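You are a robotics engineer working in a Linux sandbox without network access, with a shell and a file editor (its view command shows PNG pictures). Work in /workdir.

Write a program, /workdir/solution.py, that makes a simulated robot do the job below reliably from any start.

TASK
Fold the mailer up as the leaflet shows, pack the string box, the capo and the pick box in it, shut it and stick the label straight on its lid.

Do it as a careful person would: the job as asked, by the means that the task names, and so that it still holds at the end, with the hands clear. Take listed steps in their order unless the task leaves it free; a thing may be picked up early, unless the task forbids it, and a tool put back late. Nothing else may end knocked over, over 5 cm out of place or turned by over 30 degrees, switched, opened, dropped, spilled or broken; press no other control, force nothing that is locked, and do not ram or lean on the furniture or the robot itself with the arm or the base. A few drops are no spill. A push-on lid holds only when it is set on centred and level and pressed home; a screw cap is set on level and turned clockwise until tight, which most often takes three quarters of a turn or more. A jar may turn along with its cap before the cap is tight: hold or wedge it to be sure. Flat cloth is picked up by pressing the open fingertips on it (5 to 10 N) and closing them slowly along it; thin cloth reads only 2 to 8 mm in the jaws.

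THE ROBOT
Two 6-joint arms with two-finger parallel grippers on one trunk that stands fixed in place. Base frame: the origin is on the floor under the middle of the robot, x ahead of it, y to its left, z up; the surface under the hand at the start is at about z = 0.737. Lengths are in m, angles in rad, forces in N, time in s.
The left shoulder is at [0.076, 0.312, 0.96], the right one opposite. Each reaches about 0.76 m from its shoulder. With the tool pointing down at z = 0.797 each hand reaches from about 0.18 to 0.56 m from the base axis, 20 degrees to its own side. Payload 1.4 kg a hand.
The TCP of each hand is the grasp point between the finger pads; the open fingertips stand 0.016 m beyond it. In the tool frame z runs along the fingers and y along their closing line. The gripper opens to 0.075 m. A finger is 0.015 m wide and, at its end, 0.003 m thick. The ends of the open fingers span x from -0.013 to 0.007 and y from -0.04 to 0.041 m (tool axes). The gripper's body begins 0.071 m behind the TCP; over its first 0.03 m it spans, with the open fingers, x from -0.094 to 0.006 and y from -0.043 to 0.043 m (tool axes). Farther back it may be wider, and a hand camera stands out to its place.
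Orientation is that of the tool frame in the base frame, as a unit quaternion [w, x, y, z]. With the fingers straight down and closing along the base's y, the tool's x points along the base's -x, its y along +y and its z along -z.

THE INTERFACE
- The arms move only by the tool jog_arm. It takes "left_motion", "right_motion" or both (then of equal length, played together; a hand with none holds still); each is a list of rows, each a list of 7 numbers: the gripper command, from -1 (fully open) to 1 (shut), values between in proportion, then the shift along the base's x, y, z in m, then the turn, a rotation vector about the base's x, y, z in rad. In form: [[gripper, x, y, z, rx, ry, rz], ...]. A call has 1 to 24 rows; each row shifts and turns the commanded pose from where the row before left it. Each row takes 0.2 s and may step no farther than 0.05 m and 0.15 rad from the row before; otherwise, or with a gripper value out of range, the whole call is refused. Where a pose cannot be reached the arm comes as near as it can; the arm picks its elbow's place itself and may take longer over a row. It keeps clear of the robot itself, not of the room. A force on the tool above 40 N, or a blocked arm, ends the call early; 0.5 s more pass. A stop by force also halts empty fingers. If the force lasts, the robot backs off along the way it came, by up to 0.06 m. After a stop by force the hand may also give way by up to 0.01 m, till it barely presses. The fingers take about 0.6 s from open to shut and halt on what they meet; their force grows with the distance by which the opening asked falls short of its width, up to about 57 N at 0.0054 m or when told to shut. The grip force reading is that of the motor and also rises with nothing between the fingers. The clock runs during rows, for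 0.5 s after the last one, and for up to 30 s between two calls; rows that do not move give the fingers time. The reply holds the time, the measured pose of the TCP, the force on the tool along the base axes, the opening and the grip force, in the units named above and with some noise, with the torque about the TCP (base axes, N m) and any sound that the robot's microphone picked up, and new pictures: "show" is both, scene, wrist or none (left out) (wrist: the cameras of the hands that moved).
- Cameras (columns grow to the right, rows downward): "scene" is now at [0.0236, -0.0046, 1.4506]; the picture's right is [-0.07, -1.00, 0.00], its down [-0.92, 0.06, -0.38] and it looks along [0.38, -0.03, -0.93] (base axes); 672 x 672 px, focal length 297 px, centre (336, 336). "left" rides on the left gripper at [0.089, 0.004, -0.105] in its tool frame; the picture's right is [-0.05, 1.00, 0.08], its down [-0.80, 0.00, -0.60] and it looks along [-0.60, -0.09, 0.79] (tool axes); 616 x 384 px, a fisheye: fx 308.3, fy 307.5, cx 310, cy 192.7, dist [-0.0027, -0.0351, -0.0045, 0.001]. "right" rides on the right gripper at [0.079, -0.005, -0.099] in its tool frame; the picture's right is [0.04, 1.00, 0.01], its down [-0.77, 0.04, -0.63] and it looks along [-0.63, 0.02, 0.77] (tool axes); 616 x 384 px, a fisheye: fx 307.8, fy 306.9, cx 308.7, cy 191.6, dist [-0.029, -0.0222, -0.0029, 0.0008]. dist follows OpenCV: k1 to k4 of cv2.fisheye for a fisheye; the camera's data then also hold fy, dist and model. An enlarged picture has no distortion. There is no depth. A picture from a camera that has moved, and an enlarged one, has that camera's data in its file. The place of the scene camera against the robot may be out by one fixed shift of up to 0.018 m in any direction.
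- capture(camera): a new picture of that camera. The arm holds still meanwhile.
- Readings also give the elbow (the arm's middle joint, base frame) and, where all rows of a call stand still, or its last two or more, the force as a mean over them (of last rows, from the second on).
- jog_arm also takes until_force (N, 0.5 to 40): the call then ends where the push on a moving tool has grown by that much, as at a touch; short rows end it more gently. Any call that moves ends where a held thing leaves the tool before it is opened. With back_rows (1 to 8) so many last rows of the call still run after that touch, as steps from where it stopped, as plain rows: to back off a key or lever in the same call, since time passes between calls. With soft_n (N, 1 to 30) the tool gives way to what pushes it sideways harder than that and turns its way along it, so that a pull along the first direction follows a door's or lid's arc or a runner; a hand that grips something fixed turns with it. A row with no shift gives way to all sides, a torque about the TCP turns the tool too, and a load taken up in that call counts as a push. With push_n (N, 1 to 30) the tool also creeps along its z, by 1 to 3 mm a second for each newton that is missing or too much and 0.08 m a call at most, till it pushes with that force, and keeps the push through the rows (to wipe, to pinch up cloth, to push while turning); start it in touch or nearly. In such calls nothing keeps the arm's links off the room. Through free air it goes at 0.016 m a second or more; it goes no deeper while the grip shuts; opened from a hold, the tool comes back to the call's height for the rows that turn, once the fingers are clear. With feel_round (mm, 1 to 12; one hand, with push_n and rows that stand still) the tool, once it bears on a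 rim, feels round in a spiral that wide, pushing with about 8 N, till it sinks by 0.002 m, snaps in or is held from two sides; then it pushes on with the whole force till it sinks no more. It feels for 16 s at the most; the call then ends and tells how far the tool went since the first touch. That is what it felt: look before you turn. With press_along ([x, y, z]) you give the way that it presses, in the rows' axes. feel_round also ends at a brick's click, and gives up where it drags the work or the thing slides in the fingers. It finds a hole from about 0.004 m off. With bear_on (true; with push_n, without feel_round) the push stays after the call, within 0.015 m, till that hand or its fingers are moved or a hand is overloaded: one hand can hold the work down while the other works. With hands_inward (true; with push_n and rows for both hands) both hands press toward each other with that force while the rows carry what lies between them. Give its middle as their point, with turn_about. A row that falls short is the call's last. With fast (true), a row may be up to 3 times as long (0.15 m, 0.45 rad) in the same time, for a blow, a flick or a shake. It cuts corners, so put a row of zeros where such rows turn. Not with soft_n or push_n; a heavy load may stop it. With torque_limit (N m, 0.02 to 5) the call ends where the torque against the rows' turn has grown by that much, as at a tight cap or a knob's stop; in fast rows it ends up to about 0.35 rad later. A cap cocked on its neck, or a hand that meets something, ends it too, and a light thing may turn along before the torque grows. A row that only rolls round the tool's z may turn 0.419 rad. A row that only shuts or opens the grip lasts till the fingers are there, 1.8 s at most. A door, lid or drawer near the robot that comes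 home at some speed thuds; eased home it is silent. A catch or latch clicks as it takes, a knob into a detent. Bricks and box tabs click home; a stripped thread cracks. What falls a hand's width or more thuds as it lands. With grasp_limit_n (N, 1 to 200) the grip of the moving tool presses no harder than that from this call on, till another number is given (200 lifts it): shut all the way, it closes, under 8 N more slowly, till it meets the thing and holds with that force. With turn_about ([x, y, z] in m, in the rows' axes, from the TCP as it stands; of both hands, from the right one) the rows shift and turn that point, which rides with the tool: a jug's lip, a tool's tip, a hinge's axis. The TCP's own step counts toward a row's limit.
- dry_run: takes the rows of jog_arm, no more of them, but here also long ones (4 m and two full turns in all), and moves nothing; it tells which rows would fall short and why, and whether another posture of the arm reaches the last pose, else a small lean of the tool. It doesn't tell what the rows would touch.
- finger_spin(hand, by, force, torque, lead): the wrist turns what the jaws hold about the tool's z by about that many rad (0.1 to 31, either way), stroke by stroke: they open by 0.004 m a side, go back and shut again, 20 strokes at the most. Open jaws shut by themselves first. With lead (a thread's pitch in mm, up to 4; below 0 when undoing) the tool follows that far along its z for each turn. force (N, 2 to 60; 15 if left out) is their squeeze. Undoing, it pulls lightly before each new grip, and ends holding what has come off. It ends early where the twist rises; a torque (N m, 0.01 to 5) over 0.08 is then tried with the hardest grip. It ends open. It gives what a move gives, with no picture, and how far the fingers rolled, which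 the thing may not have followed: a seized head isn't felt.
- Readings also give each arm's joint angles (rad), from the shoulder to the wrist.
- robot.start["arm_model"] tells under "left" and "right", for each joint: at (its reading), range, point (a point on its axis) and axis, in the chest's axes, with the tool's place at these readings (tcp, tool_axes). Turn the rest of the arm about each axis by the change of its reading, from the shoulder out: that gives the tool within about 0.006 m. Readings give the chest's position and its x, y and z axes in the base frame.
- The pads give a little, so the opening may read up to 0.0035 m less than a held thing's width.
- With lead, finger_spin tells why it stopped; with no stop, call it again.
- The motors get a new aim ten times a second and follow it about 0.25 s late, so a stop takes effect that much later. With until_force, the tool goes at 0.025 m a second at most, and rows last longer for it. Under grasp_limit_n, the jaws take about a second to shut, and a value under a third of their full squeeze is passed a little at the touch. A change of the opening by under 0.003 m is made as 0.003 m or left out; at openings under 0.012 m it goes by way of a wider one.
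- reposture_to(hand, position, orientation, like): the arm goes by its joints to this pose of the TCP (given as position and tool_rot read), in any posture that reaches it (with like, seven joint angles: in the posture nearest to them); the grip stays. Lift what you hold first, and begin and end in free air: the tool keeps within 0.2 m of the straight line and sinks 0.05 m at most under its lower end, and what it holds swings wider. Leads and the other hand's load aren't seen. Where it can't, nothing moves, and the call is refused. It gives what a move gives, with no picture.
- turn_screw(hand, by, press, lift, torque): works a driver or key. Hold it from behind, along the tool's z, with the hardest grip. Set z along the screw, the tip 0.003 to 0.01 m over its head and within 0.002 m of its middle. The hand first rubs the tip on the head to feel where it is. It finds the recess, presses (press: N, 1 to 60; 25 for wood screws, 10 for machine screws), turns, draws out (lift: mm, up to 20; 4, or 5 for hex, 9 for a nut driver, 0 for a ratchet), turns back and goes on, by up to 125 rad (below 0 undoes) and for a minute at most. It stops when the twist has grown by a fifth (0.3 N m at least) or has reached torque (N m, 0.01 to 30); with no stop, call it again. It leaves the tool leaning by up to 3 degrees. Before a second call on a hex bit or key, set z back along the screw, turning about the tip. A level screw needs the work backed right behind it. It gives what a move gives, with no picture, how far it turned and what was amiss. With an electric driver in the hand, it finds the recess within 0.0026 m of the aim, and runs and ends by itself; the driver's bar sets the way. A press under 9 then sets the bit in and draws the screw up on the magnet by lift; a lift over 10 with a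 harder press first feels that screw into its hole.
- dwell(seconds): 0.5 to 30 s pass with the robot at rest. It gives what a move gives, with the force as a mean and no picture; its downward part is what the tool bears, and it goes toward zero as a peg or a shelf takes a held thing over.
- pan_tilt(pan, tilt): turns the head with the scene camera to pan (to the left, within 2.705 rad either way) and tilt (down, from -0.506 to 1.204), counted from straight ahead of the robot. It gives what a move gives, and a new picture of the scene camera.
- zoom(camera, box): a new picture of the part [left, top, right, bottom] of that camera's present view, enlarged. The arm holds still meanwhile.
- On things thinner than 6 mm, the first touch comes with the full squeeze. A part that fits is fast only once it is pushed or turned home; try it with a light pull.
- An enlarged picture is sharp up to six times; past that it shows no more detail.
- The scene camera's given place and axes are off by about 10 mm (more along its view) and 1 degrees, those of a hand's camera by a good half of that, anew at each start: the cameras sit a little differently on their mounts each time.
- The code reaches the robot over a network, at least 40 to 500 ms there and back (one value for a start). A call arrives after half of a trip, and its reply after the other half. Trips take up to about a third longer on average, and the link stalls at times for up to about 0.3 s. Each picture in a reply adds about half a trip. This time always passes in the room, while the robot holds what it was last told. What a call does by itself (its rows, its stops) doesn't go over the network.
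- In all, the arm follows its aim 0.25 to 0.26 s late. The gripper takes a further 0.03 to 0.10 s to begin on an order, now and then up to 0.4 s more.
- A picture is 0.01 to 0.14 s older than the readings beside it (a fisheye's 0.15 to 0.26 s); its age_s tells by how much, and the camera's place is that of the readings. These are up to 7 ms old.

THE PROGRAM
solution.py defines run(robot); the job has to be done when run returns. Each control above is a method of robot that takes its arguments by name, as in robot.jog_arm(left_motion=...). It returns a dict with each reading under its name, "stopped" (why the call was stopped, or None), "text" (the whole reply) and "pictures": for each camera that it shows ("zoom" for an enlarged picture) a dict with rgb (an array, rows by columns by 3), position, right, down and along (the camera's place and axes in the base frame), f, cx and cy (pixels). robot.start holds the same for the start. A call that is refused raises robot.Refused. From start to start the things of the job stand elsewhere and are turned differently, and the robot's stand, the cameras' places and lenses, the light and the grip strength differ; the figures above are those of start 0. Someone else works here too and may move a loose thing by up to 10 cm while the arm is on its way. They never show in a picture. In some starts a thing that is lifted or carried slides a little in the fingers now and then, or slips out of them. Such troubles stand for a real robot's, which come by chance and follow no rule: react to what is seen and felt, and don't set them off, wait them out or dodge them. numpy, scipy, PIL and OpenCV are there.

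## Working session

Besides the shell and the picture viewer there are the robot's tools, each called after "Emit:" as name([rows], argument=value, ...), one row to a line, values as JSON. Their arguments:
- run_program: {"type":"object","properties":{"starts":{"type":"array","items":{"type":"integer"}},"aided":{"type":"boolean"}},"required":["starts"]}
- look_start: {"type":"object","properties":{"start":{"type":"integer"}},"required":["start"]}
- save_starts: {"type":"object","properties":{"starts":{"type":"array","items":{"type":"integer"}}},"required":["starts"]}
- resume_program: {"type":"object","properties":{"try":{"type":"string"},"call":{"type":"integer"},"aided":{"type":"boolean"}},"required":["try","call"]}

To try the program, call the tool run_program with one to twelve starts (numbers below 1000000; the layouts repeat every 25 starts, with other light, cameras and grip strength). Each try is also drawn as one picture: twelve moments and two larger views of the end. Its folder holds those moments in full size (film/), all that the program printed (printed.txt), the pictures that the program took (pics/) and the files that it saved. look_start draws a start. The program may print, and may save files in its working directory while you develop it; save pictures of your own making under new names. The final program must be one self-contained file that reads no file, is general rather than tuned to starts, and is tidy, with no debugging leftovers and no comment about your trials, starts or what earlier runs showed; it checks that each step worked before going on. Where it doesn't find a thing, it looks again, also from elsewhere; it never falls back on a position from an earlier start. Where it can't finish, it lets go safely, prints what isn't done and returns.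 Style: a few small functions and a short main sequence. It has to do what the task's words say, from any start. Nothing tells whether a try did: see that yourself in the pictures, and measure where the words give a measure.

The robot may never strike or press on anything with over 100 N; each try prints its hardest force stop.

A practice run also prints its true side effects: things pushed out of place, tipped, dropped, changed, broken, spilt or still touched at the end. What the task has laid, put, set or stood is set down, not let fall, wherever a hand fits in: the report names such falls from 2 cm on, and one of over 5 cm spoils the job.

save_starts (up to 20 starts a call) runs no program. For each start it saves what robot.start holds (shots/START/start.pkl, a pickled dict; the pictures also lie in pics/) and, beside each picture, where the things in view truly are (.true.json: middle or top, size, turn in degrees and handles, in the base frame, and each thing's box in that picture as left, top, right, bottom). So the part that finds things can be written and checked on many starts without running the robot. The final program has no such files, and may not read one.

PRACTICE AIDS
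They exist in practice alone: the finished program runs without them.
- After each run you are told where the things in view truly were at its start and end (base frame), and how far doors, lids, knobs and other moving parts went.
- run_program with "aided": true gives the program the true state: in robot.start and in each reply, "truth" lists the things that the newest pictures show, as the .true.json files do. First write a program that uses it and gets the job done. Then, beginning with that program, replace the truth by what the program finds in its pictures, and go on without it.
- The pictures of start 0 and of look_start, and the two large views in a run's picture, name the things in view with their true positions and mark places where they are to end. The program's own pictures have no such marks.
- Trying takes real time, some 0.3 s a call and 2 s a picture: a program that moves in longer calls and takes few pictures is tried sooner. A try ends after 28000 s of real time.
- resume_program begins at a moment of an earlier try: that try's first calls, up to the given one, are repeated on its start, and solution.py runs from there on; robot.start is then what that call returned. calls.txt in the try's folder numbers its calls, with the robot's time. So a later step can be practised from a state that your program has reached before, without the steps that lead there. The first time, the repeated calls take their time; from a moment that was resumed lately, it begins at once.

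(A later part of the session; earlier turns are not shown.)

```bash
cd /workdir; cat src/d_world.py | sed -n 1,387p
```

```text
# ---------------------------------------------------------------- what the pictures tell

def hand_blocks(gap):
    """Corners of the convex blocks that make up a hand, from the point between the fingertips (m)."""
    def block(*slices):
        return A([(x, y, z) for z, xs, ys in slices for x in xs for y in ys]) / 1000
    g = gap * 500
    return [block((0, (-6, 7), (s * g, s * (g + 2.5))), (-20, (-21, 7), (s * g, s * (g + 6))),
                  (-72, (-80, 7), (s * g, s * (g + 26))), (-87, (-90, 7), (s * g, s * (g + 26)))) for s in (1, -1)] + [
        block((-85, (-93, 9), (-max(45, g + 28), max(45, g + 28))), (-112, (-93, 9), (-45, 45))),
        block((-112, (-75, -9), (-33, 33)), (-215, (-75, -9), (-33, 33))),
        block((-140, (-12, -10), (-7, 7)), (-152, (-12, -10), (-7, 7)), (-120, (85, 87), (-7, 7)), (-135, (95, 97), (-7, 7))),
        block((-108, (70, 112), (-22, 22)), (-152, (70, 112), (-22, 22)))]


HAND_CORNERS, CORNER_SPREAD = (np.concatenate(hand_blocks(gap))[np.r_[8:16, 24:64]] for gap in (0, 0.075))
CORNER_SPREAD = (CORNER_SPREAD - HAND_CORNERS) / 0.075
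WIDE = 16, 10, 6, 4, 2.5, 2         # how far an edge is sought in each round of a fit, in pixels


class Outline(NamedTuple):
    """Edge samples in a picture: number, pixel, outward normal, offset from the card's middle plane, and whether a cut face shows."""
    k: np.ndarray
    uv: np.ndarray
    n: np.ndarray
    lift: np.ndarray
    cut: np.ndarray


class World:
    """A running estimate, with its covariance, of the arms' and cameras' errors and of the mailer's state."""

    OFFSET = {"left": slice(0, 6), "right": slice(6, 12)}           # joint offsets
    PLAY = {"left": slice(12, 18), "right": slice(18, 24)}          # the joints' play in the newest picture
    MOUNT = {"left": slice(24, 30), "right": slice(30, 36), "scene": slice(36, 42)}
    BOX = slice(42, 48)                                             # x, y, z, two tilts, yaw
    PLACE = [42, 43, 47]                                            # x, y, yaw
    STAND = {"left": slice(48, 54), "right": slice(54, 60)}         # shift and turn of a whole arm
    FOLDS = slice(60, 60 + len(CREASES))
    SLIDES = np.eye(FOLDS.stop)[PLACE] * [[0.001], [0.001], [0.005]]        # the mailer's least moves on the table
    HOME = {"left": A([0.4, 0.28, 0.8]), "right": A([0.4, -0.28, 0.8])}     # where the readings are truest

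    def __init__(self, arms):
        self.arms, self.locked = arms, {}       # the angles of the creases that are known to stay as they are
        self.packed = False
        joints, mount, stand = rad([0.5, 0.5, 0.5, 2, 2, 2.2]), [0.004, 0.004, 0.008] + [0.007] * 3, [0.0025] * 3 + [0.005, 0.005, 0]
        spread = np.r_[joints, joints, np.zeros(12), mount, mount, 0.012, 0.012, 0.018, [0.015] * 3, np.zeros(6), stand, stand, np.zeros(len(CREASES))]
        self.x, ties = np.zeros(len(spread)), np.eye(len(spread))
        for hand, arm in arms.items():
            q = arm.inverse(self.HOME[hand], DOWN)
            p, _, points, axes = arm.forward(q)
            lever = np.cross(axes, points - p).T
            ties[self.STAND[hand], self.OFFSET[hand]][:3] = lever
            self.x[self.STAND[hand]] = [*(lever @ arm.sag(q)), -0.0035 * SIDE[hand], -0.011, 0]
        self.P = ties * (spread ** 2 + 1e-12) @ ties.T

    def reset(self, index, value, spread):
        self.x[index] = value
        self.P[index, :] = self.P[:, index] = 0
        k = np.arange(len(self.x))[index]
        self.P[k, k] = np.square(spread) + 1e-12

    def loosen(self, shift=0.004, turn=2.0):
        """Allow for the mailer having slid on the table."""
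        self.P[self.PLACE, self.PLACE] += A([shift, shift, rad(turn)]) ** 2

    def expect(self, **degrees):
        self.x = self.x + self.bending(**{name: angle - self.angle(name) for name, angle in degrees.items()})

    def fix(self, **degrees):
        self.expect(**degrees)
        self.locked.update(degrees)

    def angle(self, name):
        return float(np.degrees(self.x[self.FOLDS][CREASES.index(name)]))

    def box(self, x=None):
        b = (self.x if x is None else x)[self.BOX]
        return rot([0, 0, b[5]]) @ rot([b[3], b[4], 0]), b[:3].copy()

    def place(self):
        return self.x[self.PLACE]

    def panels(self, x=None):
        return fold((self.x if x is None else x)[self.FOLDS], *self.box(x))

    def card(self, without=(), stages=6, **degrees):
        """Points all over the mailer with these crease angles, and at some stages on the way there."""
        now = self.x[self.FOLDS]
        later = [rad(degrees[name]) if name in degrees else angle for name, angle in zip(CREASES, now)]
        return np.concatenate([PANEL_POINTS[name] @ R.T + t for angles in np.linspace(later, now, stages if degrees else 1)
                               for name, (R, t) in fold(angles, *self.box()).items() if name not in without])

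    def true_pose(self, hand, q, p, R, x=None, bend=None):
        """Where something that rides on a hand truly is, given where the readings put it."""
        x = self.x if x is None else x
        arm = self.arms[hand]
        p0, R0 = arm.forward(q)[:2]
        p1, R1 = arm.forward(q + x[self.OFFSET[hand]] + x[self.PLAY[hand]] + (arm.sag(q) if bend is None else bend))[:2]
        home, shift, turn = self.HOME[hand], x[self.STAND[hand]][:3], rot(x[self.STAND[hand]][3:])
        return home + shift + turn @ (p1 + R1 @ R0.T @ (p - p0) - home), turn @ R1 @ R0.T @ R

    def joints_for(self, hand, p, R, force):
        """The joint commands that bring the fingertips to true poses and make them press, but for the arm's weight."""
        home, shift, turn = self.HOME[hand], self.x[self.STAND[hand]][:3], rot(self.x[self.STAND[hand]][3:])
        q = self.arms[hand].inverse(home + (p - home - shift) @ turn, turn.T @ R)
        return q + self.arms[hand].give(q, force) - self.x[self.OFFSET[hand]]

    def aim(self, view, x=None):
        """Put a picture's camera where it truly was."""
        x = self.x if x is None else x
        p, R = view.told
        if view.name in HANDS:
            p, R = self.true_pose(view.name, view.q[view.name], p, R, x, view.bend)
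        mount = x[self.MOUNT[view.name]]
        view.p, view.R = p + R @ mount[:3], R @ rot(mount[3:])
        return view

    def update(self, measure, active, weigh):
        """One step of an iterated Kalman filter; self.prior holds the belief before the measurement."""
        x0, P0 = self.prior
        miss = measure(self.x)
        J = np.zeros((len(miss), len(x0)))
        for k in active:
            J[:, k] = (measure(self.x + 1e-5 * (np.arange(len(x0)) == k)) - miss) / 1e-5
        step = np.zeros(len(x0))
        for _ in range(5):
            Jw = J.T * weigh(miss + J @ step)
            P = np.linalg.solve(np.eye(len(x0)) + P0 @ Jw @ J, P0)
            step = x0 - self.x - P @ Jw @ (miss + J @ (x0 - self.x))
        self.x, self.P = self.x + step, (P + P.T) / 2
        return miss + J @ step

    def free(self, *slices):
        """The numbers in these parts of the state that are not known exactly."""
        k = np.concatenate([np.arange(len(self.x))[s] for s in slices])
        return k[np.diag(self.prior[1])[k] > 1e-10]

    def edges(self, x=None):
        """Points, directions and outward normals of the edge samples, and their panels' normals."""
        moves = list(self.panels(x).values())
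        R, t = A([m[0] for m in moves])[EDGE_PANEL], A([m[1] for m in moves])[EDGE_PANEL]
        way = np.einsum("nij,nj->ni", R, EDGE_WAY)
        return np.einsum("nij,nj->ni", R, EDGE_POINT) + t, way, np.cross(way, R[:, :, 2]), R[:, :, 2]

    def card_along(self, origin, X):
        """For the rays from origin through X: how far along (X is at 1) they first meet a panel."""
        best = np.full(len(X), np.inf)
        for name, (R, t) in self.panels().items():
            o, d = (origin - t) @ R, (X - origin) @ R
            s = (CARD / 2000 - o[2]) / np.where(np.abs(d[:, 2]) < 1e-9, 1e-9, d[:, 2])
            hit, poly = (o[:2] + s[:, None] * d[:, :2]) * 1000, A(PANELS[name][3], float)
            a, b = poly[None], np.roll(poly, -1, 0)[None]
            u, v = hit[:, :1], hit[:, 1:]
            crossed = ((a[..., 1] > v) != (b[..., 1] > v)) & (
                u < a[..., 0] + (v - a[..., 1]) * (b[..., 0] - a[..., 0]) / (b[..., 1] - a[..., 1] + 1e-9))
            best = np.where((crossed.sum(1) % 2 == 1) & (s > 0) & (s < best), s, best)
        return best

    def hand_mask(self, view):
        """The pixels of a picture that the hands and wrists may cover."""
        mask = np.zeros(view.rgb.shape[:2], np.uint8)
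        for hand in HANDS:
            points = self.arms[hand].forward(view.q[hand] + self.x[self.OFFSET[hand]])[2] + self.x[self.STAND[hand]][:3]
            p, R = self.true_pose(hand, view.q[hand], *view.tools[hand])
            blocks = [p + b @ R.T for b in hand_blocks(view.gap[hand])[:3 if hand == view.name else None]]
            if hand != view.name:
                cube = A([(x, y, z) for x in (-1, 1) for y in (-1, 1) for z in (-1, 1)]) * 0.036
                blocks += [np.r_[points[j] + cube, points[j + 1] + cube] for j in (2, 3, 4)]
            for b in blocks:
                if (((b - view.p) @ view.R[:, 2]) > 0.005).all():
                    uv = np.clip(view.project(b), -5000, 5000)
                    cv2.fillConvexPoly(mask, cv2.convexHull(uv.astype(np.int32)), 1)
        return cv2.dilate(mask, np.ones((7, 7), np.uint8))

    def outline_in(self, view):
        """The mailer's edge samples that a picture shows: those against the room and the cut faces that look at the camera."""
        X, way, out, normal = self.edges()
        uv = self.aim(view).project(X)
        along = unit(view.project(X + way * 1e-3) - uv + 1e-9)
        n = np.c_[along[:, 1], -along[:, 0]]
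        n *= np.sign(((view.project(X + out * 1e-3) - uv) * n).sum(1) + 1e-9)[:, None]
        sight, reach = unit(view.p - X), np.linalg.norm(view.p - X, axis=1)
        facing, end_on = (normal * sight).sum(1), (out * sight).sum(1)
        cut = ~EDGE_CREASE & (end_on > 0.55) & (X[:, 2] > self.box()[1][2] + 0.007)
        lift = np.where(end_on > 0, -1 * EDGE_CREASE, 1) * np.sign(facing) * CARD / 2000
        if view.hands is None:
            view.hands = self.hand_mask(view)
        k = np.flatnonzero(view.sees(uv) & (sample(view.hands, uv) == 0) & (cut | (sample(view.contrast, uv) > 0.2)))
        beyond = view.p + view.ray(uv[k] + n[k] * 0.003 * view.f[0] / reach[k, None])
        k = k[cut[k] | (np.abs(facing[k]) > 0.12) & (self.card_along(view.p, beyond) == np.inf)]
        k = k[(1 - self.card_along(view.p, X[k] - out[k] * 1e-3 * ~cut[k, None])) * reach[k] < 0.004]
        return Outline(k, view.project(X[k] + normal[k] * lift[k, None]), n[k], lift[k, None], cut[k])

    def see(self, view, reaches=WIDE[1:], turn=0.0, least=0.55):
        """Fit the mailer's outline to a picture; tells whether the least share of it was found."""
        own = [self.MOUNT[view.name]]
        if view.name in HANDS:
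            self.reset(self.PLAY[view.name], 0, rad([0.15, 0.08, 0.08, 0.2, 0.15, 0.3]))
            own += [self.OFFSET[view.name], self.STAND[view.name], self.PLAY[view.name]]
        self.prior = self.x.copy(), self.P.copy()
        active = self.free(*own, self.BOX, self.FOLDS)
        self.x[own[0]][3:] += turn
        for reach in reaches:
            k, uv, n, lift, cut = self.outline_in(view)
            s = np.arange(-reach, reach + 0.1, 0.25)
            strength = view.edge_strength(uv + n * s[:, None, None], n, cut)
            best = strength.argmax(0)
            found = (strength.max(0) > 0.1) & (best > 0) & (best < len(s) - 1)
            target = uv + n * (s[best] - 0.2 * ~cut)[:, None]

            def measure(x):
                X, _, _, normal = self.edges(x)
                return ((self.aim(view, x).project(X[k] + normal[k] * lift) - target) * n).sum(1)[found]
            miss = self.update(measure, active, lambda r: 0.5 / (1 + (r / (reach / 3)) ** 2) ** 2)
        found[found] = np.abs(miss) < 1.3
        view.marks, view.share = (uv, found), found.sum() / max(len(k), 40)
        if view.share < least:
            self.x, self.P = self.prior
        self.aim(view)
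        return view.share >= least

    def search_turn(self, view):
        """The turn of a camera that best lays the mailer's outline on the picture."""
        (uv, n), brown, options = self.outline_in(view)[1:3], cv2.GaussianBlur(view.cues[0], (0, 0), 2), []
        shifts = np.stack(np.meshgrid(*[np.arange(-42, 43, 3)] * 2), -1).reshape(-1, 1, 2)
        for roll in rad(np.arange(-6, 7, 2)):
            rolled = view.project(view.p + view.ray(uv) @ rot(view.R[:, 2] * roll))
            score = np.clip(sample(brown, rolled + shifts - 4 * n) - sample(brown, rolled + shifts + 4 * n), 0, 0.35).sum(1)
            du, dv = shifts[score.argmax(), 0] / view.f
            options.append((score.max(), dv, -du, -roll))
        return A(max(options)[1:])

    def sketch(self, view):
        """The mailer's faces, its creases or printed contents, and its cut edges as a picture would show them, at half its size."""
        canvas, shapes = np.zeros_like(view.rgb[::2, ::2]), [SIDES[name] @ R.T + t for name, (R, t) in self.panels().items()]
        eye = self.aim(view).p
        for name, shape in sorted(zip(PANELS, shapes), key=lambda s: (3 * s[1][..., 2] - np.linalg.norm(s[1] - eye, axis=-1)).mean()):
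            lines, bent, slots = np.int32(view.project(shape) * 8 - 3.5), SIDE_BENT[name], 4 * len(SLOTS) * (name == "floor")
            cv2.fillPoly(canvas, [lines[slots:, 0].copy()], (255, 0, 0), cv2.LINE_AA, 4)
            if name == "floor" and self.packed:
                cv2.fillPoly(canvas, [np.int32(view.project(CONTENTS @ self.box()[0].T + self.box()[1]) * 8)], (0, 128, 0), cv2.LINE_AA, 4)
            cv2.polylines(canvas, list(lines[bent]), False, (160, 255, 0), 1, cv2.LINE_AA, 4)
            cv2.polylines(canvas, list(lines[~bent]), False, (160, 0, 255), 1, cv2.LINE_AA, 4)
        return canvas

    def scores(self, view, changes):
        """How well the mailer fits a picture after each of these changes to the state."""
        if view.hands is None:
            view.hands = self.hand_mask(self.aim(view))
        clues, start, scores = view.clues * (view.hands[::2, ::2, None] == 0), self.x, []
        for change in changes:
            self.x = start + change
            scores.append(np.vdot(self.sketch(view).astype(np.float32), clues) / 255)
        self.x = start
        return A(scores)

    def search(self, view, changes, price=0.0):
        """Make the best of these changes; each has its price."""
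        self.x = self.x + changes[(self.scores(view, changes) - price).argmax()]

    def likely_slides(self, view, far):
        """A few unlike moves on the table, of up to so many mm, after which the mailer fits a picture well."""
        slides = A(list(product(*[range(-far, far + 1, 20)] * 2, range(-150, 151, 30))))
        scores = self.scores(view, slides @ self.SLIDES)
        for _ in range(6):
            best = slides[scores.argmax()]
            scores[np.abs(slides - best).max(1) < 35] = -np.inf
            yield best @ self.SLIDES

    def nudge(self, view, ways, scales):
        """Search along each of these ways through the state in turn, in ever finer steps."""
        for scale, way in product(scales, ways):
            steps = np.arange(-4, 5) * scale
            self.search(view, np.outer(steps, way), 0.5 * np.abs(steps))

    def bending(self, **degrees):
        """The change of the state that bends these creases by so much."""
        return np.r_[np.zeros(self.FOLDS.start), rad([degrees.get(name, 0) for name in CREASES])]

    def search_folds(self, view, choices):
        """Of the angles to choose from for each crease, take those that best fit a picture."""
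        bends = A(list(product(*choices.values()))) - [self.angle(name) for name in choices]
        self.search(view, [self.bending(**dict(zip(choices, bend))) for bend in bends], 0.2 * np.abs(bends).sum(1))

    def raised(self):
        return [name for name, (R, t) in self.panels().items() if (PANEL_POINTS[name] @ R[2] + t[2]).max() > self.box()[1][2] + 0.007]

    def bend_to(self, view, searches, slides, scales):
        """Fit the raised panels to a picture near their angles, after choosing from the angles that the searches hold."""
        for choices in searches:
            self.search_folds(view, choices)
        loose = [name for name in self.raised() if name not in self.locked]
        bends = [self.bending(**{name: 1}) for name in loose] + [
            self.bending(**{"outer" + end: 1, "top" + end: -1.4}) for end in "LR" if "outer" + end in loose]
        self.nudge(view, [*bends, *slides], scales)

    def find(self, view, *searches, slides=(), least=0.55):
        """Find the mailer near its place, or near where one of these slides takes it."""
        self.expect(**self.locked)
        start, found = self.x, []
        for slide, folds_first in product([0, *slides], (False, True)):
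            self.x = start + slide
            if folds_first:
                self.bend_to(view, searches, [], (5,))
            self.nudge(view, self.SLIDES, (8, 6, 4, 3, 2, 1.5, 1))
            self.bend_to(view, searches, self.SLIDES / 2, (5, 2, 1))
            found, self.x = found + [self.x - start], start
        self.search(view, found)
        self.reset(self.FOLDS, self.x[self.FOLDS], rad(1.5) * np.isin(CREASES, self.raised()))
        self.loosen()
        return self.see(view, WIDE[3:], least=least) or self.see(view, WIDE, least=0.65)

    def see_fingertips(self, views):
        """Tie a hand's camera to its open fingertips, from those pictures that show them against the card."""
        view = views[-1]
        p, R = view.tools[view.name]
        tips = A([p + R @ [0.0065, s * (view.gap[view.name] / 2 + 0.002), 0] for s in (-1, 1)])

        def predict(x):
            mount = x[self.MOUNT[view.name]]
            view.p, view.R = view.told[0] + view.told[1] @ mount[:3], view.told[1] @ rot(mount[3:])
            return view.project(tips)
        found = []
        for uv in predict(self.x):
            window = uv + A([(du, dv) for du in (-22, 0, 22) for dv in (-22, 0, 22)])
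            clear = [v for v in views if (self.card_along(self.aim(v).p, v.p + v.ray(window)) < np.inf).all()]
            found.append(np.median([find_fingertip(v.rgb, uv) for v in clear], axis=0) if clear else [np.nan] * 2)
        found = A(found)
        use = ~np.isnan(found)
        self.prior = self.x.copy(), self.P.copy()
        self.update(lambda x: (predict(x) - found)[use], self.free(self.MOUNT[view.name]), lambda r: 2 / (1 + (r / 8) ** 2))
        return use.all()


def find_fingertip(rgb, uv):
    """The top of the dark finger near uv, seen against card."""
    u, v = np.round(uv).astype(int) - 22
    crop = rgb[v:v + 52, u:u + 44].astype(np.float32)
    red = cv2.resize(cv2.GaussianBlur(crop[..., 0] * 1.5 - crop[..., 2], (0, 0), 0.6), None, fx=4, fy=4, interpolation=cv2.INTER_CUBIC)
    dark = red < (np.percentile(red[-40:], 10) + np.median(red[:40])) / 2
    _, labels, stats, _ = cv2.connectedComponentsWithStats(dark.astype(np.uint8))
    rows, cols = np.nonzero(labels == 1 + stats[1:, cv2.CC_STAT_AREA].argmax())
    return A([u + (cols[rows < rows.min() + 5].mean() + 0.5) / 4 - 0.5, v + rows.min() / 4 - 0.5])


class View(Camera):
    """A picture together with the robot's readings at that moment."""

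    def __init__(self, picture, name, readings, arms):
        super().__init__(picture)
        self.name, self.told, self.hands = name, (self.p, self.R), None
        self.room, self.card = np.zeros(self.rgb.shape, np.float32), BROWN      # the tinges of the room without the mailer, and of card
        self.q = {h: A(readings[h + "_joint angles"])[JOINTS] for h in HANDS}
        self.gap = {h: readings[h + "_finger_gap"] for h in HANDS}
        self.tools = {h: read_pose(readings, h) for h in HANDS}
        self.bend = arms[name].sag(self.q[name]) if name in HANDS else None

    @cached_property
    def cues(self):
        return brownness(self.rgb), whiteness(self.rgb), flutes(self.rgb)

    @cached_property
    def clues(self):
        """How much each pixel, at half the picture's size, speaks for or against a face of card, a crease and a cut edge."""
        apart, light = self.card - self.room, np.log(cv2.GaussianBlur(self.rgb.astype(np.float32), (0, 0), 0.8) + 20)
        card = np.clip(2.5 * ((tinge(self.rgb) - self.room - 0.47 * apart) * apart).sum(2) / ((apart ** 2).sum(2) + 0.003), -0.5, 0.5)
        fine = cv2.GaussianBlur(np.abs(light - cv2.GaussianBlur(light, (0, 0), 2)).sum(2), (0, 0), 1.8) + 1e-3
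        fine = np.log(fine / np.median(fine))
        clues = np.stack([card, np.clip(fine - 0.5, -0.5, 0.7), np.clip(fine - 1.4, -1, 1.6)], -1).astype(np.float32)
        return cv2.resize(clues, None, fx=0.5, fy=0.5, interpolation=cv2.INTER_AREA)

    @cached_property
    def contrast(self):
        """By how much card is browner than the room at each pixel."""
        return cv2.morphologyEx((self.card - self.room) @ BROWN, cv2.MORPH_OPEN, np.ones((41, 41), np.uint8))

    def edge_strength(self, uv, n, cut):
        """How much the picture looks like the card's edge at these pixels: dark flutes for a cut face, else a step from brown or into shadow."""
        browner, lighter = (sample(cue, uv - n) - sample(cue, uv + n) for cue in self.cues[:2])
        return np.where(cut, 2 * sample(self.cues[2], uv), np.maximum(browner, 0.3 * lighter))


def read_pose(readings, hand):
    R = Rotation.from_quat(np.roll(readings[hand + "_tool_rot"], -1)).as_matrix()
    return A(readings[hand + "_position"]) + R @ TIP, R
```

```bash
cd /workdir; cat src/f_find.py src/j_pack.py
```

```text
# ---------------------------------------------------------------- finding things

TABLE = 0.74        # the table's height, to within 0.015 m
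LABEL_HEIGHT = 0.0744
# The things to pack: size, and weights of log red, green and blue whose least sum marks the colour.
ITEMS = {"string box": ((0.086, 0.043, 0.020), [(1, -1, 0), (0.6, 0, -0.6)]),
         "pick box": ((0.055, 0.038, 0.020), [(-1, 1, 0), (0, 1, -1)]),
         "capo": ((0.070, 0.040, 0.022), [(-1, 0, 1), (0, -1, 1)])}
NAME_FIELD = A([0.885, 0.455])      # the share of their length and width that the white field on top takes up


def rectangle(length, width, n=8):
    """Points along a rectangle's sides and their outward normals."""
    s = (np.arange(n) + 0.5) / n - 0.5
    rows = A([(length * (a / 2 + b * t), width * (b / 2 + a * t), 0, a, b, 0) for a, b in ((1, 0), (0, 1), (-1, 0), (0, -1)) for t in s])
    return rows[:, :3], rows[:, 3:]


def search_outline(view, image, outline, near, within, yaws, step=0.005):
    """Score, place and yaw where a level outline, within (x, y) of a point, best matches steps down in an image."""
    grid = np.stack(np.meshgrid(np.arange(-0.1, 1.2, step), np.arange(-0.9, 1.1, step), near[2:], indexing="ij"), -1)[:, :, 0]
    uv = view.project(grid)
    slope = np.stack(np.gradient(cv2.GaussianBlur(sample(image, uv), (0, 0), 1.2)), -1) * view.sees(uv)[..., None]
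    slope = (slope / (np.linalg.norm(slope, axis=-1, keepdims=True) + 0.03)).astype(np.float32)
    allowed = (np.abs(grid - near)[..., :2] < within).all(-1)
    n, found = int(np.linalg.norm(outline[0], axis=1).max() / step) + 1, []
    for yaw in yaws:
        points, normals = (a @ rot(UP * yaw).T[:, :2] for a in outline)
        kernel = np.zeros((2 * n + 1, 2 * n + 1, 2), np.float32)
        np.add.at(kernel, tuple((np.round(points / step).astype(int) + n).T), -normals / len(points))
        score = sum(cv2.filter2D(slope[..., k], -1, kernel[..., k]) for k in (0, 1)) * allowed
        found.append((score.max(), grid.reshape(-1, 3)[score.argmax()], yaw))
    return max(found, key=lambda f: f[0])


def find_rectangles(view, image, size, centre, far):
    """The level rectangles of about this size, around centre and at its height, that are bright in an image; the plainest first."""
    step = max(far / 400, size[1] / 100)
    grid = centre + np.stack(np.meshgrid(*[np.arange(-far, far, step)] * 2, 0), -1)[:, :, 0]
    uv, found = view.project(grid), []
    plan = np.where(view.sees(uv), sample(image, uv), image.min())
    for level in np.arange(np.percentile(image, 20), plan.max(), 0.03):
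        for outline in cv2.findContours((plan > level).astype(np.uint8), cv2.RETR_LIST, cv2.CHAIN_APPROX_SIMPLE)[0]:
            if not 0.7 < -cv2.contourArea(outline, True) * step ** 2 / np.prod(size) < 1.5:
                continue
            corner = outline.min((0, 1)) - 1
            solid = cv2.fillPoly(np.zeros(np.ptp(outline, (0, 1))[::-1] + 3, np.uint8), [outline - corner], 1)
            solid = np.argwhere(cv2.morphologyEx(solid, cv2.MORPH_OPEN, disc(size[1] / 4 / step)).T) + corner
            (x, y), (a, b), yaw = cv2.minAreaRect(solid if len(solid) else corner[None])
            sides = A([max(a, b), min(a, b), 0]) * step
            if np.abs(sides[:2] / size - 1).max() < 0.17 and len(solid) > 0.9 * (a + 0.5) * (b + 0.5):
                found.append(Block(grid[0, 0] + [x * step, y * step, 0], rot(UP * rad((yaw + 90 * (a >= b)) % 180 - 90)), sides / 2))
    groups = {tuple(k for k, b in enumerate(found) if np.linalg.norm(b.middle - a.middle) < size[1] / 2) for a in found}
    return [found[group[len(group) // 2]] for group in sorted(groups, key=len, reverse=True) if len(group) > 2]


def find_label(view, centre, far):
    return next(iter(find_rectangles(view, whiteness(view.rgb), (0.09, 0.06), centre + UP * LABEL_HEIGHT, far)), None)


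def tint(name, view):
    return (np.log(view.rgb + 8.0) @ A(ITEMS[name][1]).T).min(2)


def find_item(name, view, centre, far):
    """Find a box by the white field on its top and the colour of its rim."""
    (*size, height), colour, found = ITEMS[name][0], tint(name, view), [(0, None)]
    fields = find_rectangles(view, whiteness(view.rgb), size * NAME_FIELD, centre + UP * (height + 0.004), far)
    for (middle, axes, half), side in product(fields, (1, -1)):
        half = A([*half[:2] / NAME_FIELD, height / 2])
        middle = middle + axes @ (half * [0, 0.3 * side, -1])
        rim, out = (a @ axes.T for a in rectangle(*2 * half[:2] - 0.004))
        rim += middle - np.outer(np.sign(((view.p - middle - rim) * out).sum(1)), UP * half[2])
        tints = sample(colour, view.project(rim))
        if np.percentile(tints, 75) > 0.2:
            found.append((tints.mean(), Block(middle, axes, half)))
    return max(found, key=lambda f: f[0])[1]


def locate(rig, name, near):
    """Find a thing with the head's camera: first near a place, then all over the table, with the arms here and there."""
    find, table = find_label if name == "label" else partial(find_item, name), rig.at(0, 0) * UP
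    spots = sorted(([0.52, y, 0] for y in (0.65, 0.35, 0.05, -0.25, -0.55)), key=lambda spot: abs(spot[1] - near[1]))
    for swing, count in ((0.9, 2), (-0.4, 5), (0.9, 5), (0.3, 5)):
        rig.park(swing)
        for centre in A([near * LEVEL] + spots[:count]) + table:
            found = find(rig.close_view(centre, 0.25), centre, 0.27)
            if found:
                return found
    raise Trouble(f"the {name} is not to be seen")


def find_border(view, image, length, near, within, yaws):
    """The space beyond the line across the table, near a point, at which an image steps up."""
    line = np.outer(np.linspace(-0.5, 0.5, 41), [0, length, 0])
    _, middle, yaw = search_outline(view, image, (line, 0 * line + [-1, 0, 0]), near, within, yaws)
    return Block(middle + rot(UP * yaw) @ [0.5, 0, 0], rot(UP * yaw), A([0.5, length, 0.3]))


def note_label(rig, label):
    rig.obstacles["label"] = label
    rig.obstacles["feeder"] = Block(label.middle + label.axes @ [0.038, 0, -0.037], label.axes, A([0.06, 0.061, 0.037]))
    free = max(0.24, (label.middle - TRUNK_CORNER) @ label.axes[:, 1])
    rig.obstacles["room"] = Block(label.middle - label.axes @ [0, free + 0.5, 0], label.axes, A([1, 0.5, 0.23]))


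def survey(rig):
    """Find what stands on the table, and its front edge."""
    things, middle = rig.obstacles, rig.at(0, 0)
    note_label(rig, locate(rig, "label", middle + [0.09, -0.31, 0]))
    near = middle + [0.05, 0.33, 0]
    for name in ITEMS:
        things[name] = locate(rig, name, near)
        near = things[name].middle * LEVEL + middle * UP
    view, row = rig.close_view(near, 0.25), things["pick box"].middle - things["string box"].middle
    trays = [tray for tray in find_rectangles(view, brownness(view.rgb), (0.28, 0.17), near + UP * 0.005, 0.25) if tray.distance(near) < 0.02]
    tray = trays[0] if trays else Block(near, frame(UP, x=row), A([0.15, 0.095, 0]))
    things["tray"] = tray._replace(half=tray.half + UP * 0.005)
    view, ahead = rig.close_view(middle + [0.1, 0, 0], 0.5), things["label"].axes[:, 0]
    yaws = np.arcsin(ahead[1]) + rad(np.arange(-6, 7, 1.5))
    rig.table = find_border(view, -brownness(view.rgb), 0.8, middle - [0.17, 0, 0], (0.11, 0.01), yaws)
    things["leaflet"] = find_border(view, whiteness(view.rgb), 0.36, rig.table.middle, (0.04, 0.08), yaws)


def note_colours(rig):
    """Note how the card looks to the head's camera, and how the room does without the blank."""
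    head = rig.head = rig.view("scene")
    blank = cv2.resize(rig.world.sketch(head)[..., 0], head.rgb.shape[1::-1])
    head.card = np.median(tinge(head.rgb)[blank == 255], axis=0)
    head.room = tinge(cv2.inpaint(head.rgb, cv2.dilate(blank, disc(5)), 5, cv2.INPAINT_TELEA))


def find_blank(rig):
    """Lay the cut pattern on the blank in the head's pictures."""
    world, cut = rig.world, ~EDGE_CREASE & ~EDGE_SLIT & (EDGE_PANEL > 0)
    outline = EDGE_POINT[cut], np.cross(EDGE_WAY[cut], UP)
    rig.park(0.3)
    for swing in (0.9, 0.9, 0.3):
        view = rig.turn_head(0, 1.15)
        _, middle, yaw = search_outline(view, brownness(view.rgb), outline, A([0.47, 0, TABLE]), (0.28, 0.45), rad(np.arange(-270, 90, 3)))
        world.reset(world.BOX, [*middle, 0, 0, yaw], [0.03, 0.03, 0.012, 0, 0, 0.06])
        rig.obstacles.setdefault("room", Block(A([0, min(middle[1], 0) - 0.97, TABLE]), np.eye(3), A([1, 0.5, 0.3])))
        rig.park(swing)
        if world.see(rig.close_view(rig.at(0, 60), 0.29), WIDE):
            return
    raise Trouble("the flat mailer is not to be seen")


def calibrate(rig, hand):
    """Show the blank to a hand's camera from many sides, to learn where that hand truly is."""
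    world, arm, poses = rig.world, rig.arms[hand], []
    for (u, v), (tilt, R) in product(((-50, 0), (50, 0), (0, 60), (0, 130)), LEANS):
        sight = R @ [-0.089, 0, 0.121]
        if tilt < 50 and sight[2] < -0.09:
            poses.append(Pose(rig.at(u, v) + sight * 0.09 / sight[2], R, OPEN))
    cost, balls = rig.rate(hand, [(0, [pose]) for pose in poses], world.card())
    poses = [pose for pose, c, room in zip(poses, cost, rig.room(balls) - RADII) if c < 0.5 and room.min() > 0.05]
    joints = A([arm.inverse(pose.p, pose.R) for pose in poses]) * [1.5, 1, 1, 1, 1.5, 0.7]
    visited, views = [np.linalg.norm(joints - joints.mean(0), axis=1).argmin()], []
    while len(views) < 8 and len(visited) < 14:
        with suppress(Trouble):
            rig.travel({hand: poses[visited[-1]], OTHER[hand]: rig.parked(OTHER[hand])})
            view = rig.view(hand)
            if world.see(view, WIDE, world.search_turn(view)):
                views.append(view)
        apart = np.linalg.norm(joints[:, None] - joints[visited], axis=2)
        visited.append((apart.min(1) - 0.25 * apart[:, -1]).argmax())
    return len(views) > 5 and world.see_fingertips(views)


def get_bearings(rig):
    """Find everything and learn the errors of the arms and cameras, over again if the blank does not stay where it was."""
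    for _ in range(3):
        rig.world = World(rig.arms)
        find_blank(rig)
        survey(rig)
        if all(calibrate(rig, hand) for hand in HANDS):
            rig.park()
            if rig.world.see(rig.close_view(rig.at(0, 60), 0.29)):
                rig.world.reset(slice(None), rig.world.x, 0)
                rig.world.fix(lid=0, tuck=0, wingL=0, wingR=0)
                note_colours(rig)
                return survey(rig)
    raise Trouble("the cameras do not agree on where the blank lies")


def look(rig, *searches):
    """Find the mailer again with the head's camera. Each search holds, for some creases, the angles to choose from."""
    world, start = rig.world, rig.world.x.copy()
    for least, far, swing in ((0.53, 120, 1.2), (0.5, 280, 1.2), (0.45, 280, 0.6), (0.33, 0, 0)):
        if world.find(rig.close_view(rig.at(0, 50, 30), 0.275), *searches, least=least):
            return
        world.x = start.copy()
        if far > 200:
            world.locked.pop("lid", None)
        if far:
            rig.park(swing)
            view = rig.close_view(rig.at(0, 50, 30), 0.25 + far / 1000)
            walls = [{name: range(0, 101, 3)} for name in ("front", "back", "lid") if name not in world.locked and far > 200]
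            world.find(view, *walls, *searches, slides=list(world.likely_slides(view, far)))
    raise Trouble("the mailer is not to be made out")
# ---------------------------------------------------------------- packing

SLOT = {"string box": 52, "capo": -2, "pick box": -54}      # where each thing goes, along u (mm)


def pick_options(thing):
    """Ways to take a thing by its sides; off its middle or with a narrow opening they need less room."""
    middle, axes, half = thing
    for quarter, lean, side, along, spare in product(range(4), (-30, -15, 0, 15, 25, 35), (0, -7, 7, -14, 14), (0, -0.45, 0.45), (26, 12)):
        width, base = 2 * half[1 - quarter % 2], axes @ rot(UP * quarter * np.pi / 2)
        grip = Pose(middle + base @ [along * half[quarter % 2], 0, 0.007 - half[2]], rot(base[:, 0] * rad(side)) @ base @ rot([0, -rad(lean), 0]) @ DOWN)
        ready = grip.moved(gap=min(width + spare / 1000, OPEN))
        if width < 0.063:
            yield (lean / 25) ** 2 + (side / 5) ** 2 + 3 * (quarter % 2) + 15 * abs(along) + (26 - spare) / 3, Way(
                near=[ready.moved(UP * h) for h in (0.075, 0.022)], take=[ready, grip], lift=[grip.moved(UP * h) for h in (0.025, 0.085)])


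def place_options(rig, thing, grip, u):
    """Ways to set a thing that is held in this grip down in the mailer, its length from front to back."""
    across, level = np.arctan2(*(rig.way(0, 1) @ thing.axes)[1::-1]), unit(grip.R[:, 1] * LEVEL)
    width, upright = 2 * thing.half @ np.abs(level @ thing.axes), rot(np.cross(grip.R[:, 1], level)) @ grip.R
    for v, turn in product((4, -4, -12), (rot(UP * across), rot(UP * (across + np.pi)))):
        place = Pose(rig.at(u, v, CARD + 7 + abs(u) / 25) + turn @ (grip.p - thing.middle) * LEVEL, rot(rig.way(0, -1) * u / 440) @ turn @ upright)
        if v - thing.half[0] * 1000 > -48:
            yield (4 - v) / 10, Way(near=[place.moved(UP * h) for h in (0.08, 0.026)], lower=[place],
                                    leave=[place.moved(UP * h, gap=width + 0.007) for h in (0, 0.07)])


def packing_plans(rig, name):
    """Costs, hands and ways to take a thing so that it can be set down in the mailer, where that is now or after a move."""
    things, card, plans = rig.obstacles, rig.world.card(), []
    rig.obstacles, picks = {k: things[k] for k in things if k not in (name, "tray")}, list(pick_options(things[name]))
    for hand in HANDS:
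        costs, (R, t) = rig.rate(hand, picks, card)[0], motion(rig.world.place(), FOR_SIDES - [0, 0.08 * SIDE[hand], 0])
        for k in np.argsort(costs)[:min(150, np.isfinite(costs).sum())]:
            places = list(place_options(rig, things[name], picks[k][1].take[1], SLOT[name]))
            elsewhere = rig.rate(hand, [(dislike + 15, way.carried(R, t)) for dislike, way in places], card @ R.T + t)[0].min()
            plans.append((costs[k] + min(rig.rate(hand, places, card)[0].min(), elsewhere, 200), hand, picks[k][1]))
    rig.obstacles = things
    return plans


def check_grip(rig, hand):
    if rig.gap(hand) < 0.015:
        raise Trouble("the fingers are empty")


def pick_up(rig, name, hand, way):
    """Take a thing, if the hand's camera sees it where it was; gives the way that the hand took."""
    thing = rig.obstacles[name]
    rig.travel({hand: way[0]})
    seen = find_item(name, rig.view(hand), thing.middle * LEVEL + rig.at(0, 0) * UP, 0.08)
    make_sure(rig, is_near(seen, thing), thing.middle)
    way = way.carried(np.eye(3), ((seen or thing).middle - thing.middle) * LEVEL)
    rig.move({hand: way.near})
    rig.settle(hand)
    rig.move({hand: way.take[:1]}, step=0.012)
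    if rig.miss(hand)[2] < -0.01:
        raise Trouble("a finger comes down on something")
    rig.move({hand: way.take[1:]}, wait=6, grasp_limit_n=10)
    rig.move({hand: way.lift}, step=0.02)
    check_grip(rig, hand)
    return way


def put_one_in(rig):
    """Pack the next thing, or a later one if that is much easier to take."""
    plans = [(cost + 6 * k, name, hand, way) for k, name in enumerate(SLOT) if name in rig.obstacles for cost, hand, way in packing_plans(rig, name)]
    if not plans:
        raise Trouble("no hand reaches what is left")
    _, name, hand, pick = min(plans, key=lambda plan: plan[0])
    thing = rig.obstacles[name]
    place = make_room(rig, lambda: {hand: (list(place_options(rig, thing, pick.take[1], SLOT[name])), rig.world.card())}, FOR_SIDES)[hand]
    pick = pick_up(rig, name, hand, pick)
    try:
        rig.travel({hand: place[0]}, thing.half[0])
        check_mailer(rig)
    except Trouble:
        rig.travel({hand: pick[-1]}, thing.half[0])
        rig.move({hand: pick[::-1]}, step=0.012)
        raise
    rig.move({hand: place.near}, step=0.02)
    rig.settle(hand)
    check_grip(rig, hand)
    rig.move({hand: place.lower}, step=0.01)
    rig.move({hand: place.leave}, step=0.015)
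    rig.obstacles[name] = thing._replace(middle=place.lower[0].p)


def shows_in_slot(rig, name, view):
    """Whether a thing's colour stands out at its place in the mailer."""
    slot = A([rig.at(SLOT[name] + u, v, 22) for u, v in product(range(-24, 25, 2), repeat=2)])
    low, high = np.percentile(sample(tint(name, view), view.project(slot)), (7, 93))
    return high > max(0.03, low + 0.28)


def pack(rig):
    things = rig.obstacles

    def all_are_in(_):
        look(rig)
        view = rig.close_view(rig.at(0, 0), 0.15)
        for name in [name for name in SLOT if name in things]:
            if shows_in_slot(rig, name, view):
                del things[name]
            else:
                things[name] = locate(rig, name, things[name].middle)
        return not things.keys() & SLOT
    all_are_in(0)
    persist(rig, "packing", lambda _: put_one_in(rig), all_are_in, 10)
    rig.world.packed = True
```

```bash
cd /workdir; cat /tmp/q21.py; cat /tmp/q24.py; cat dev/logs.py | head -150
```

```text
exec(open('/workdir/dev/logs.py').read())
rig,r=at_call('121_start67',476); L={q['n']:q for q in log('/workdir/runs/121_start67')}
rig.world.x=L[477]['x'].copy(); tg={h:Pose(*g) for h,g in L[478]['goal'].items()}
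def mv(ways,**k):
    st=rig.interpolate(ways,k['step'],k['turn'],rig.goal); card=cKDTree(rig.world.card())
    for i,p in enumerate(st[LEFT]):
        q=rig.arms[LEFT].inverse(p.p,p.R); c=rig.arms[LEFT].balls(q[None],A([p.gap]))[0]; d=card.query(c)[0]-RADII
        print(i,describe(rig,p),'%.0f/%d'%(d.min()*1000,d.argmin()),q.round(2))
rig.move=mv; rig.travel(tg)
print(L[477]['now']['left_joint angles'])
exec(open('/workdir/dev/logs.py').read())
for d in sorted(glob.glob('/workdir/runs/12[01]_start*')):
    T={}; L=log(d); out=[]
    for i,r in enumerate(L):
        P=dict(T); T.update(ang(r)); by=[b.split(':')[0] for b in r['by']]
        for k,h in(('wingL',LEFT),('wingR',RIGHT)):
            if P.get(k,0)>125 and T[k]<110:
                j=i-1
                while j>0 and L[j]['by']==r['by']: j-=1
                q=L[j]; w=World.__new__(World); w.x=q['x']; R,t=w.panels()['lid']; s=SIDE[h]
                def f(p,Q):
                    l=(p-t)@R*1000; z=-Q[:,2]@R; return 'r%.0f a%.0f v%.0f tool %.0f lean %.0f'%(np.hypot(s*l[0]-87,l[2]-1.4),np.degrees(np.arctan2(l[2]-1.4,s*l[0]-87)),l[1],np.degrees(np.arctan2(z[2],s*z[0])),np.degrees(np.arcsin(z[1])))
                N=dict(T); B=None
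                for m in L[i:i+14]:
                    N.update(ang(m))
                    if B==0: B=np.degrees(m['x'][World.FOLDS][CREASES.index(k)]); break
                    if m['control']=='zoom': B=0
                print(d[14:].replace('_start','/'),k,'%.0f>%.0f~%.0f lid %.0f back %.0f'%(P[k],N[k],B or 0,P['lid'],P['back']),'goal',f(*q['goal'][h][:2]),'| is',f(*q['pose'][h]),q['now'][h+'_wrist_force'])
exec(open('/workdir/dev/off.py').read())
print=builtins.print
def log(d):
    out=[]
    with open(d+'/log.pkl','rb') as f:
        while True:
            try: out.append(pickle.load(f))
            except Exception: return out
def ang(r):
    T=r['now'].get('truth') or []; T=T['things'] if isinstance(T,dict) else T
    return {SHORT[k['name'][7:]]:k['now'] for k in T if k['name'].startswith('mailer') and 'now' in k}
def at_call(run,n):
    d=rundir(run); rig=load(run,max(m for m in (int(f.split('_')[-1][:-4]) for f in glob.glob(d+'/mark_*')) if m<=n)); r=[r for r in log(d) if r['n']==n][0]
    rig.now.update(r['now']); rig.world.x=r['x'].copy(); rig.goal={h:Pose(*g) for h,g in r['goal'].items()}; return rig,r
def nearest(rig,h):
    p,R=_pose(rig,h); out=[]
    for name,(Q,t) in rig.world.panels().items():
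        X=(PANEL_POINTS[name]@Q.T+t-p)@R
        d=[np.linalg.norm(np.maximum(np.maximum(b.min(0)-X,X-b.max(0)),0),axis=1).min() for b in hand_blocks(rig.gap(h))]
        if min(d)<.012: out.append('%s %.0f/b%d'%(name,min(d)*1000,np.argmin(d)))
    c=rig.arms[h].balls(rig.arms[h].inverse(p,R)[None],A([rig.gap(h)]))[0]
    for name,b in rig.obstacles.items():
        D=b.distance(c)-RADII
        if D.min()<.02: out.append('%s %.0f/%d'%(name,D.min()*1000,D.argmin()))
    return describe(rig,Pose(p,R))+' '+' '.join(out)
```

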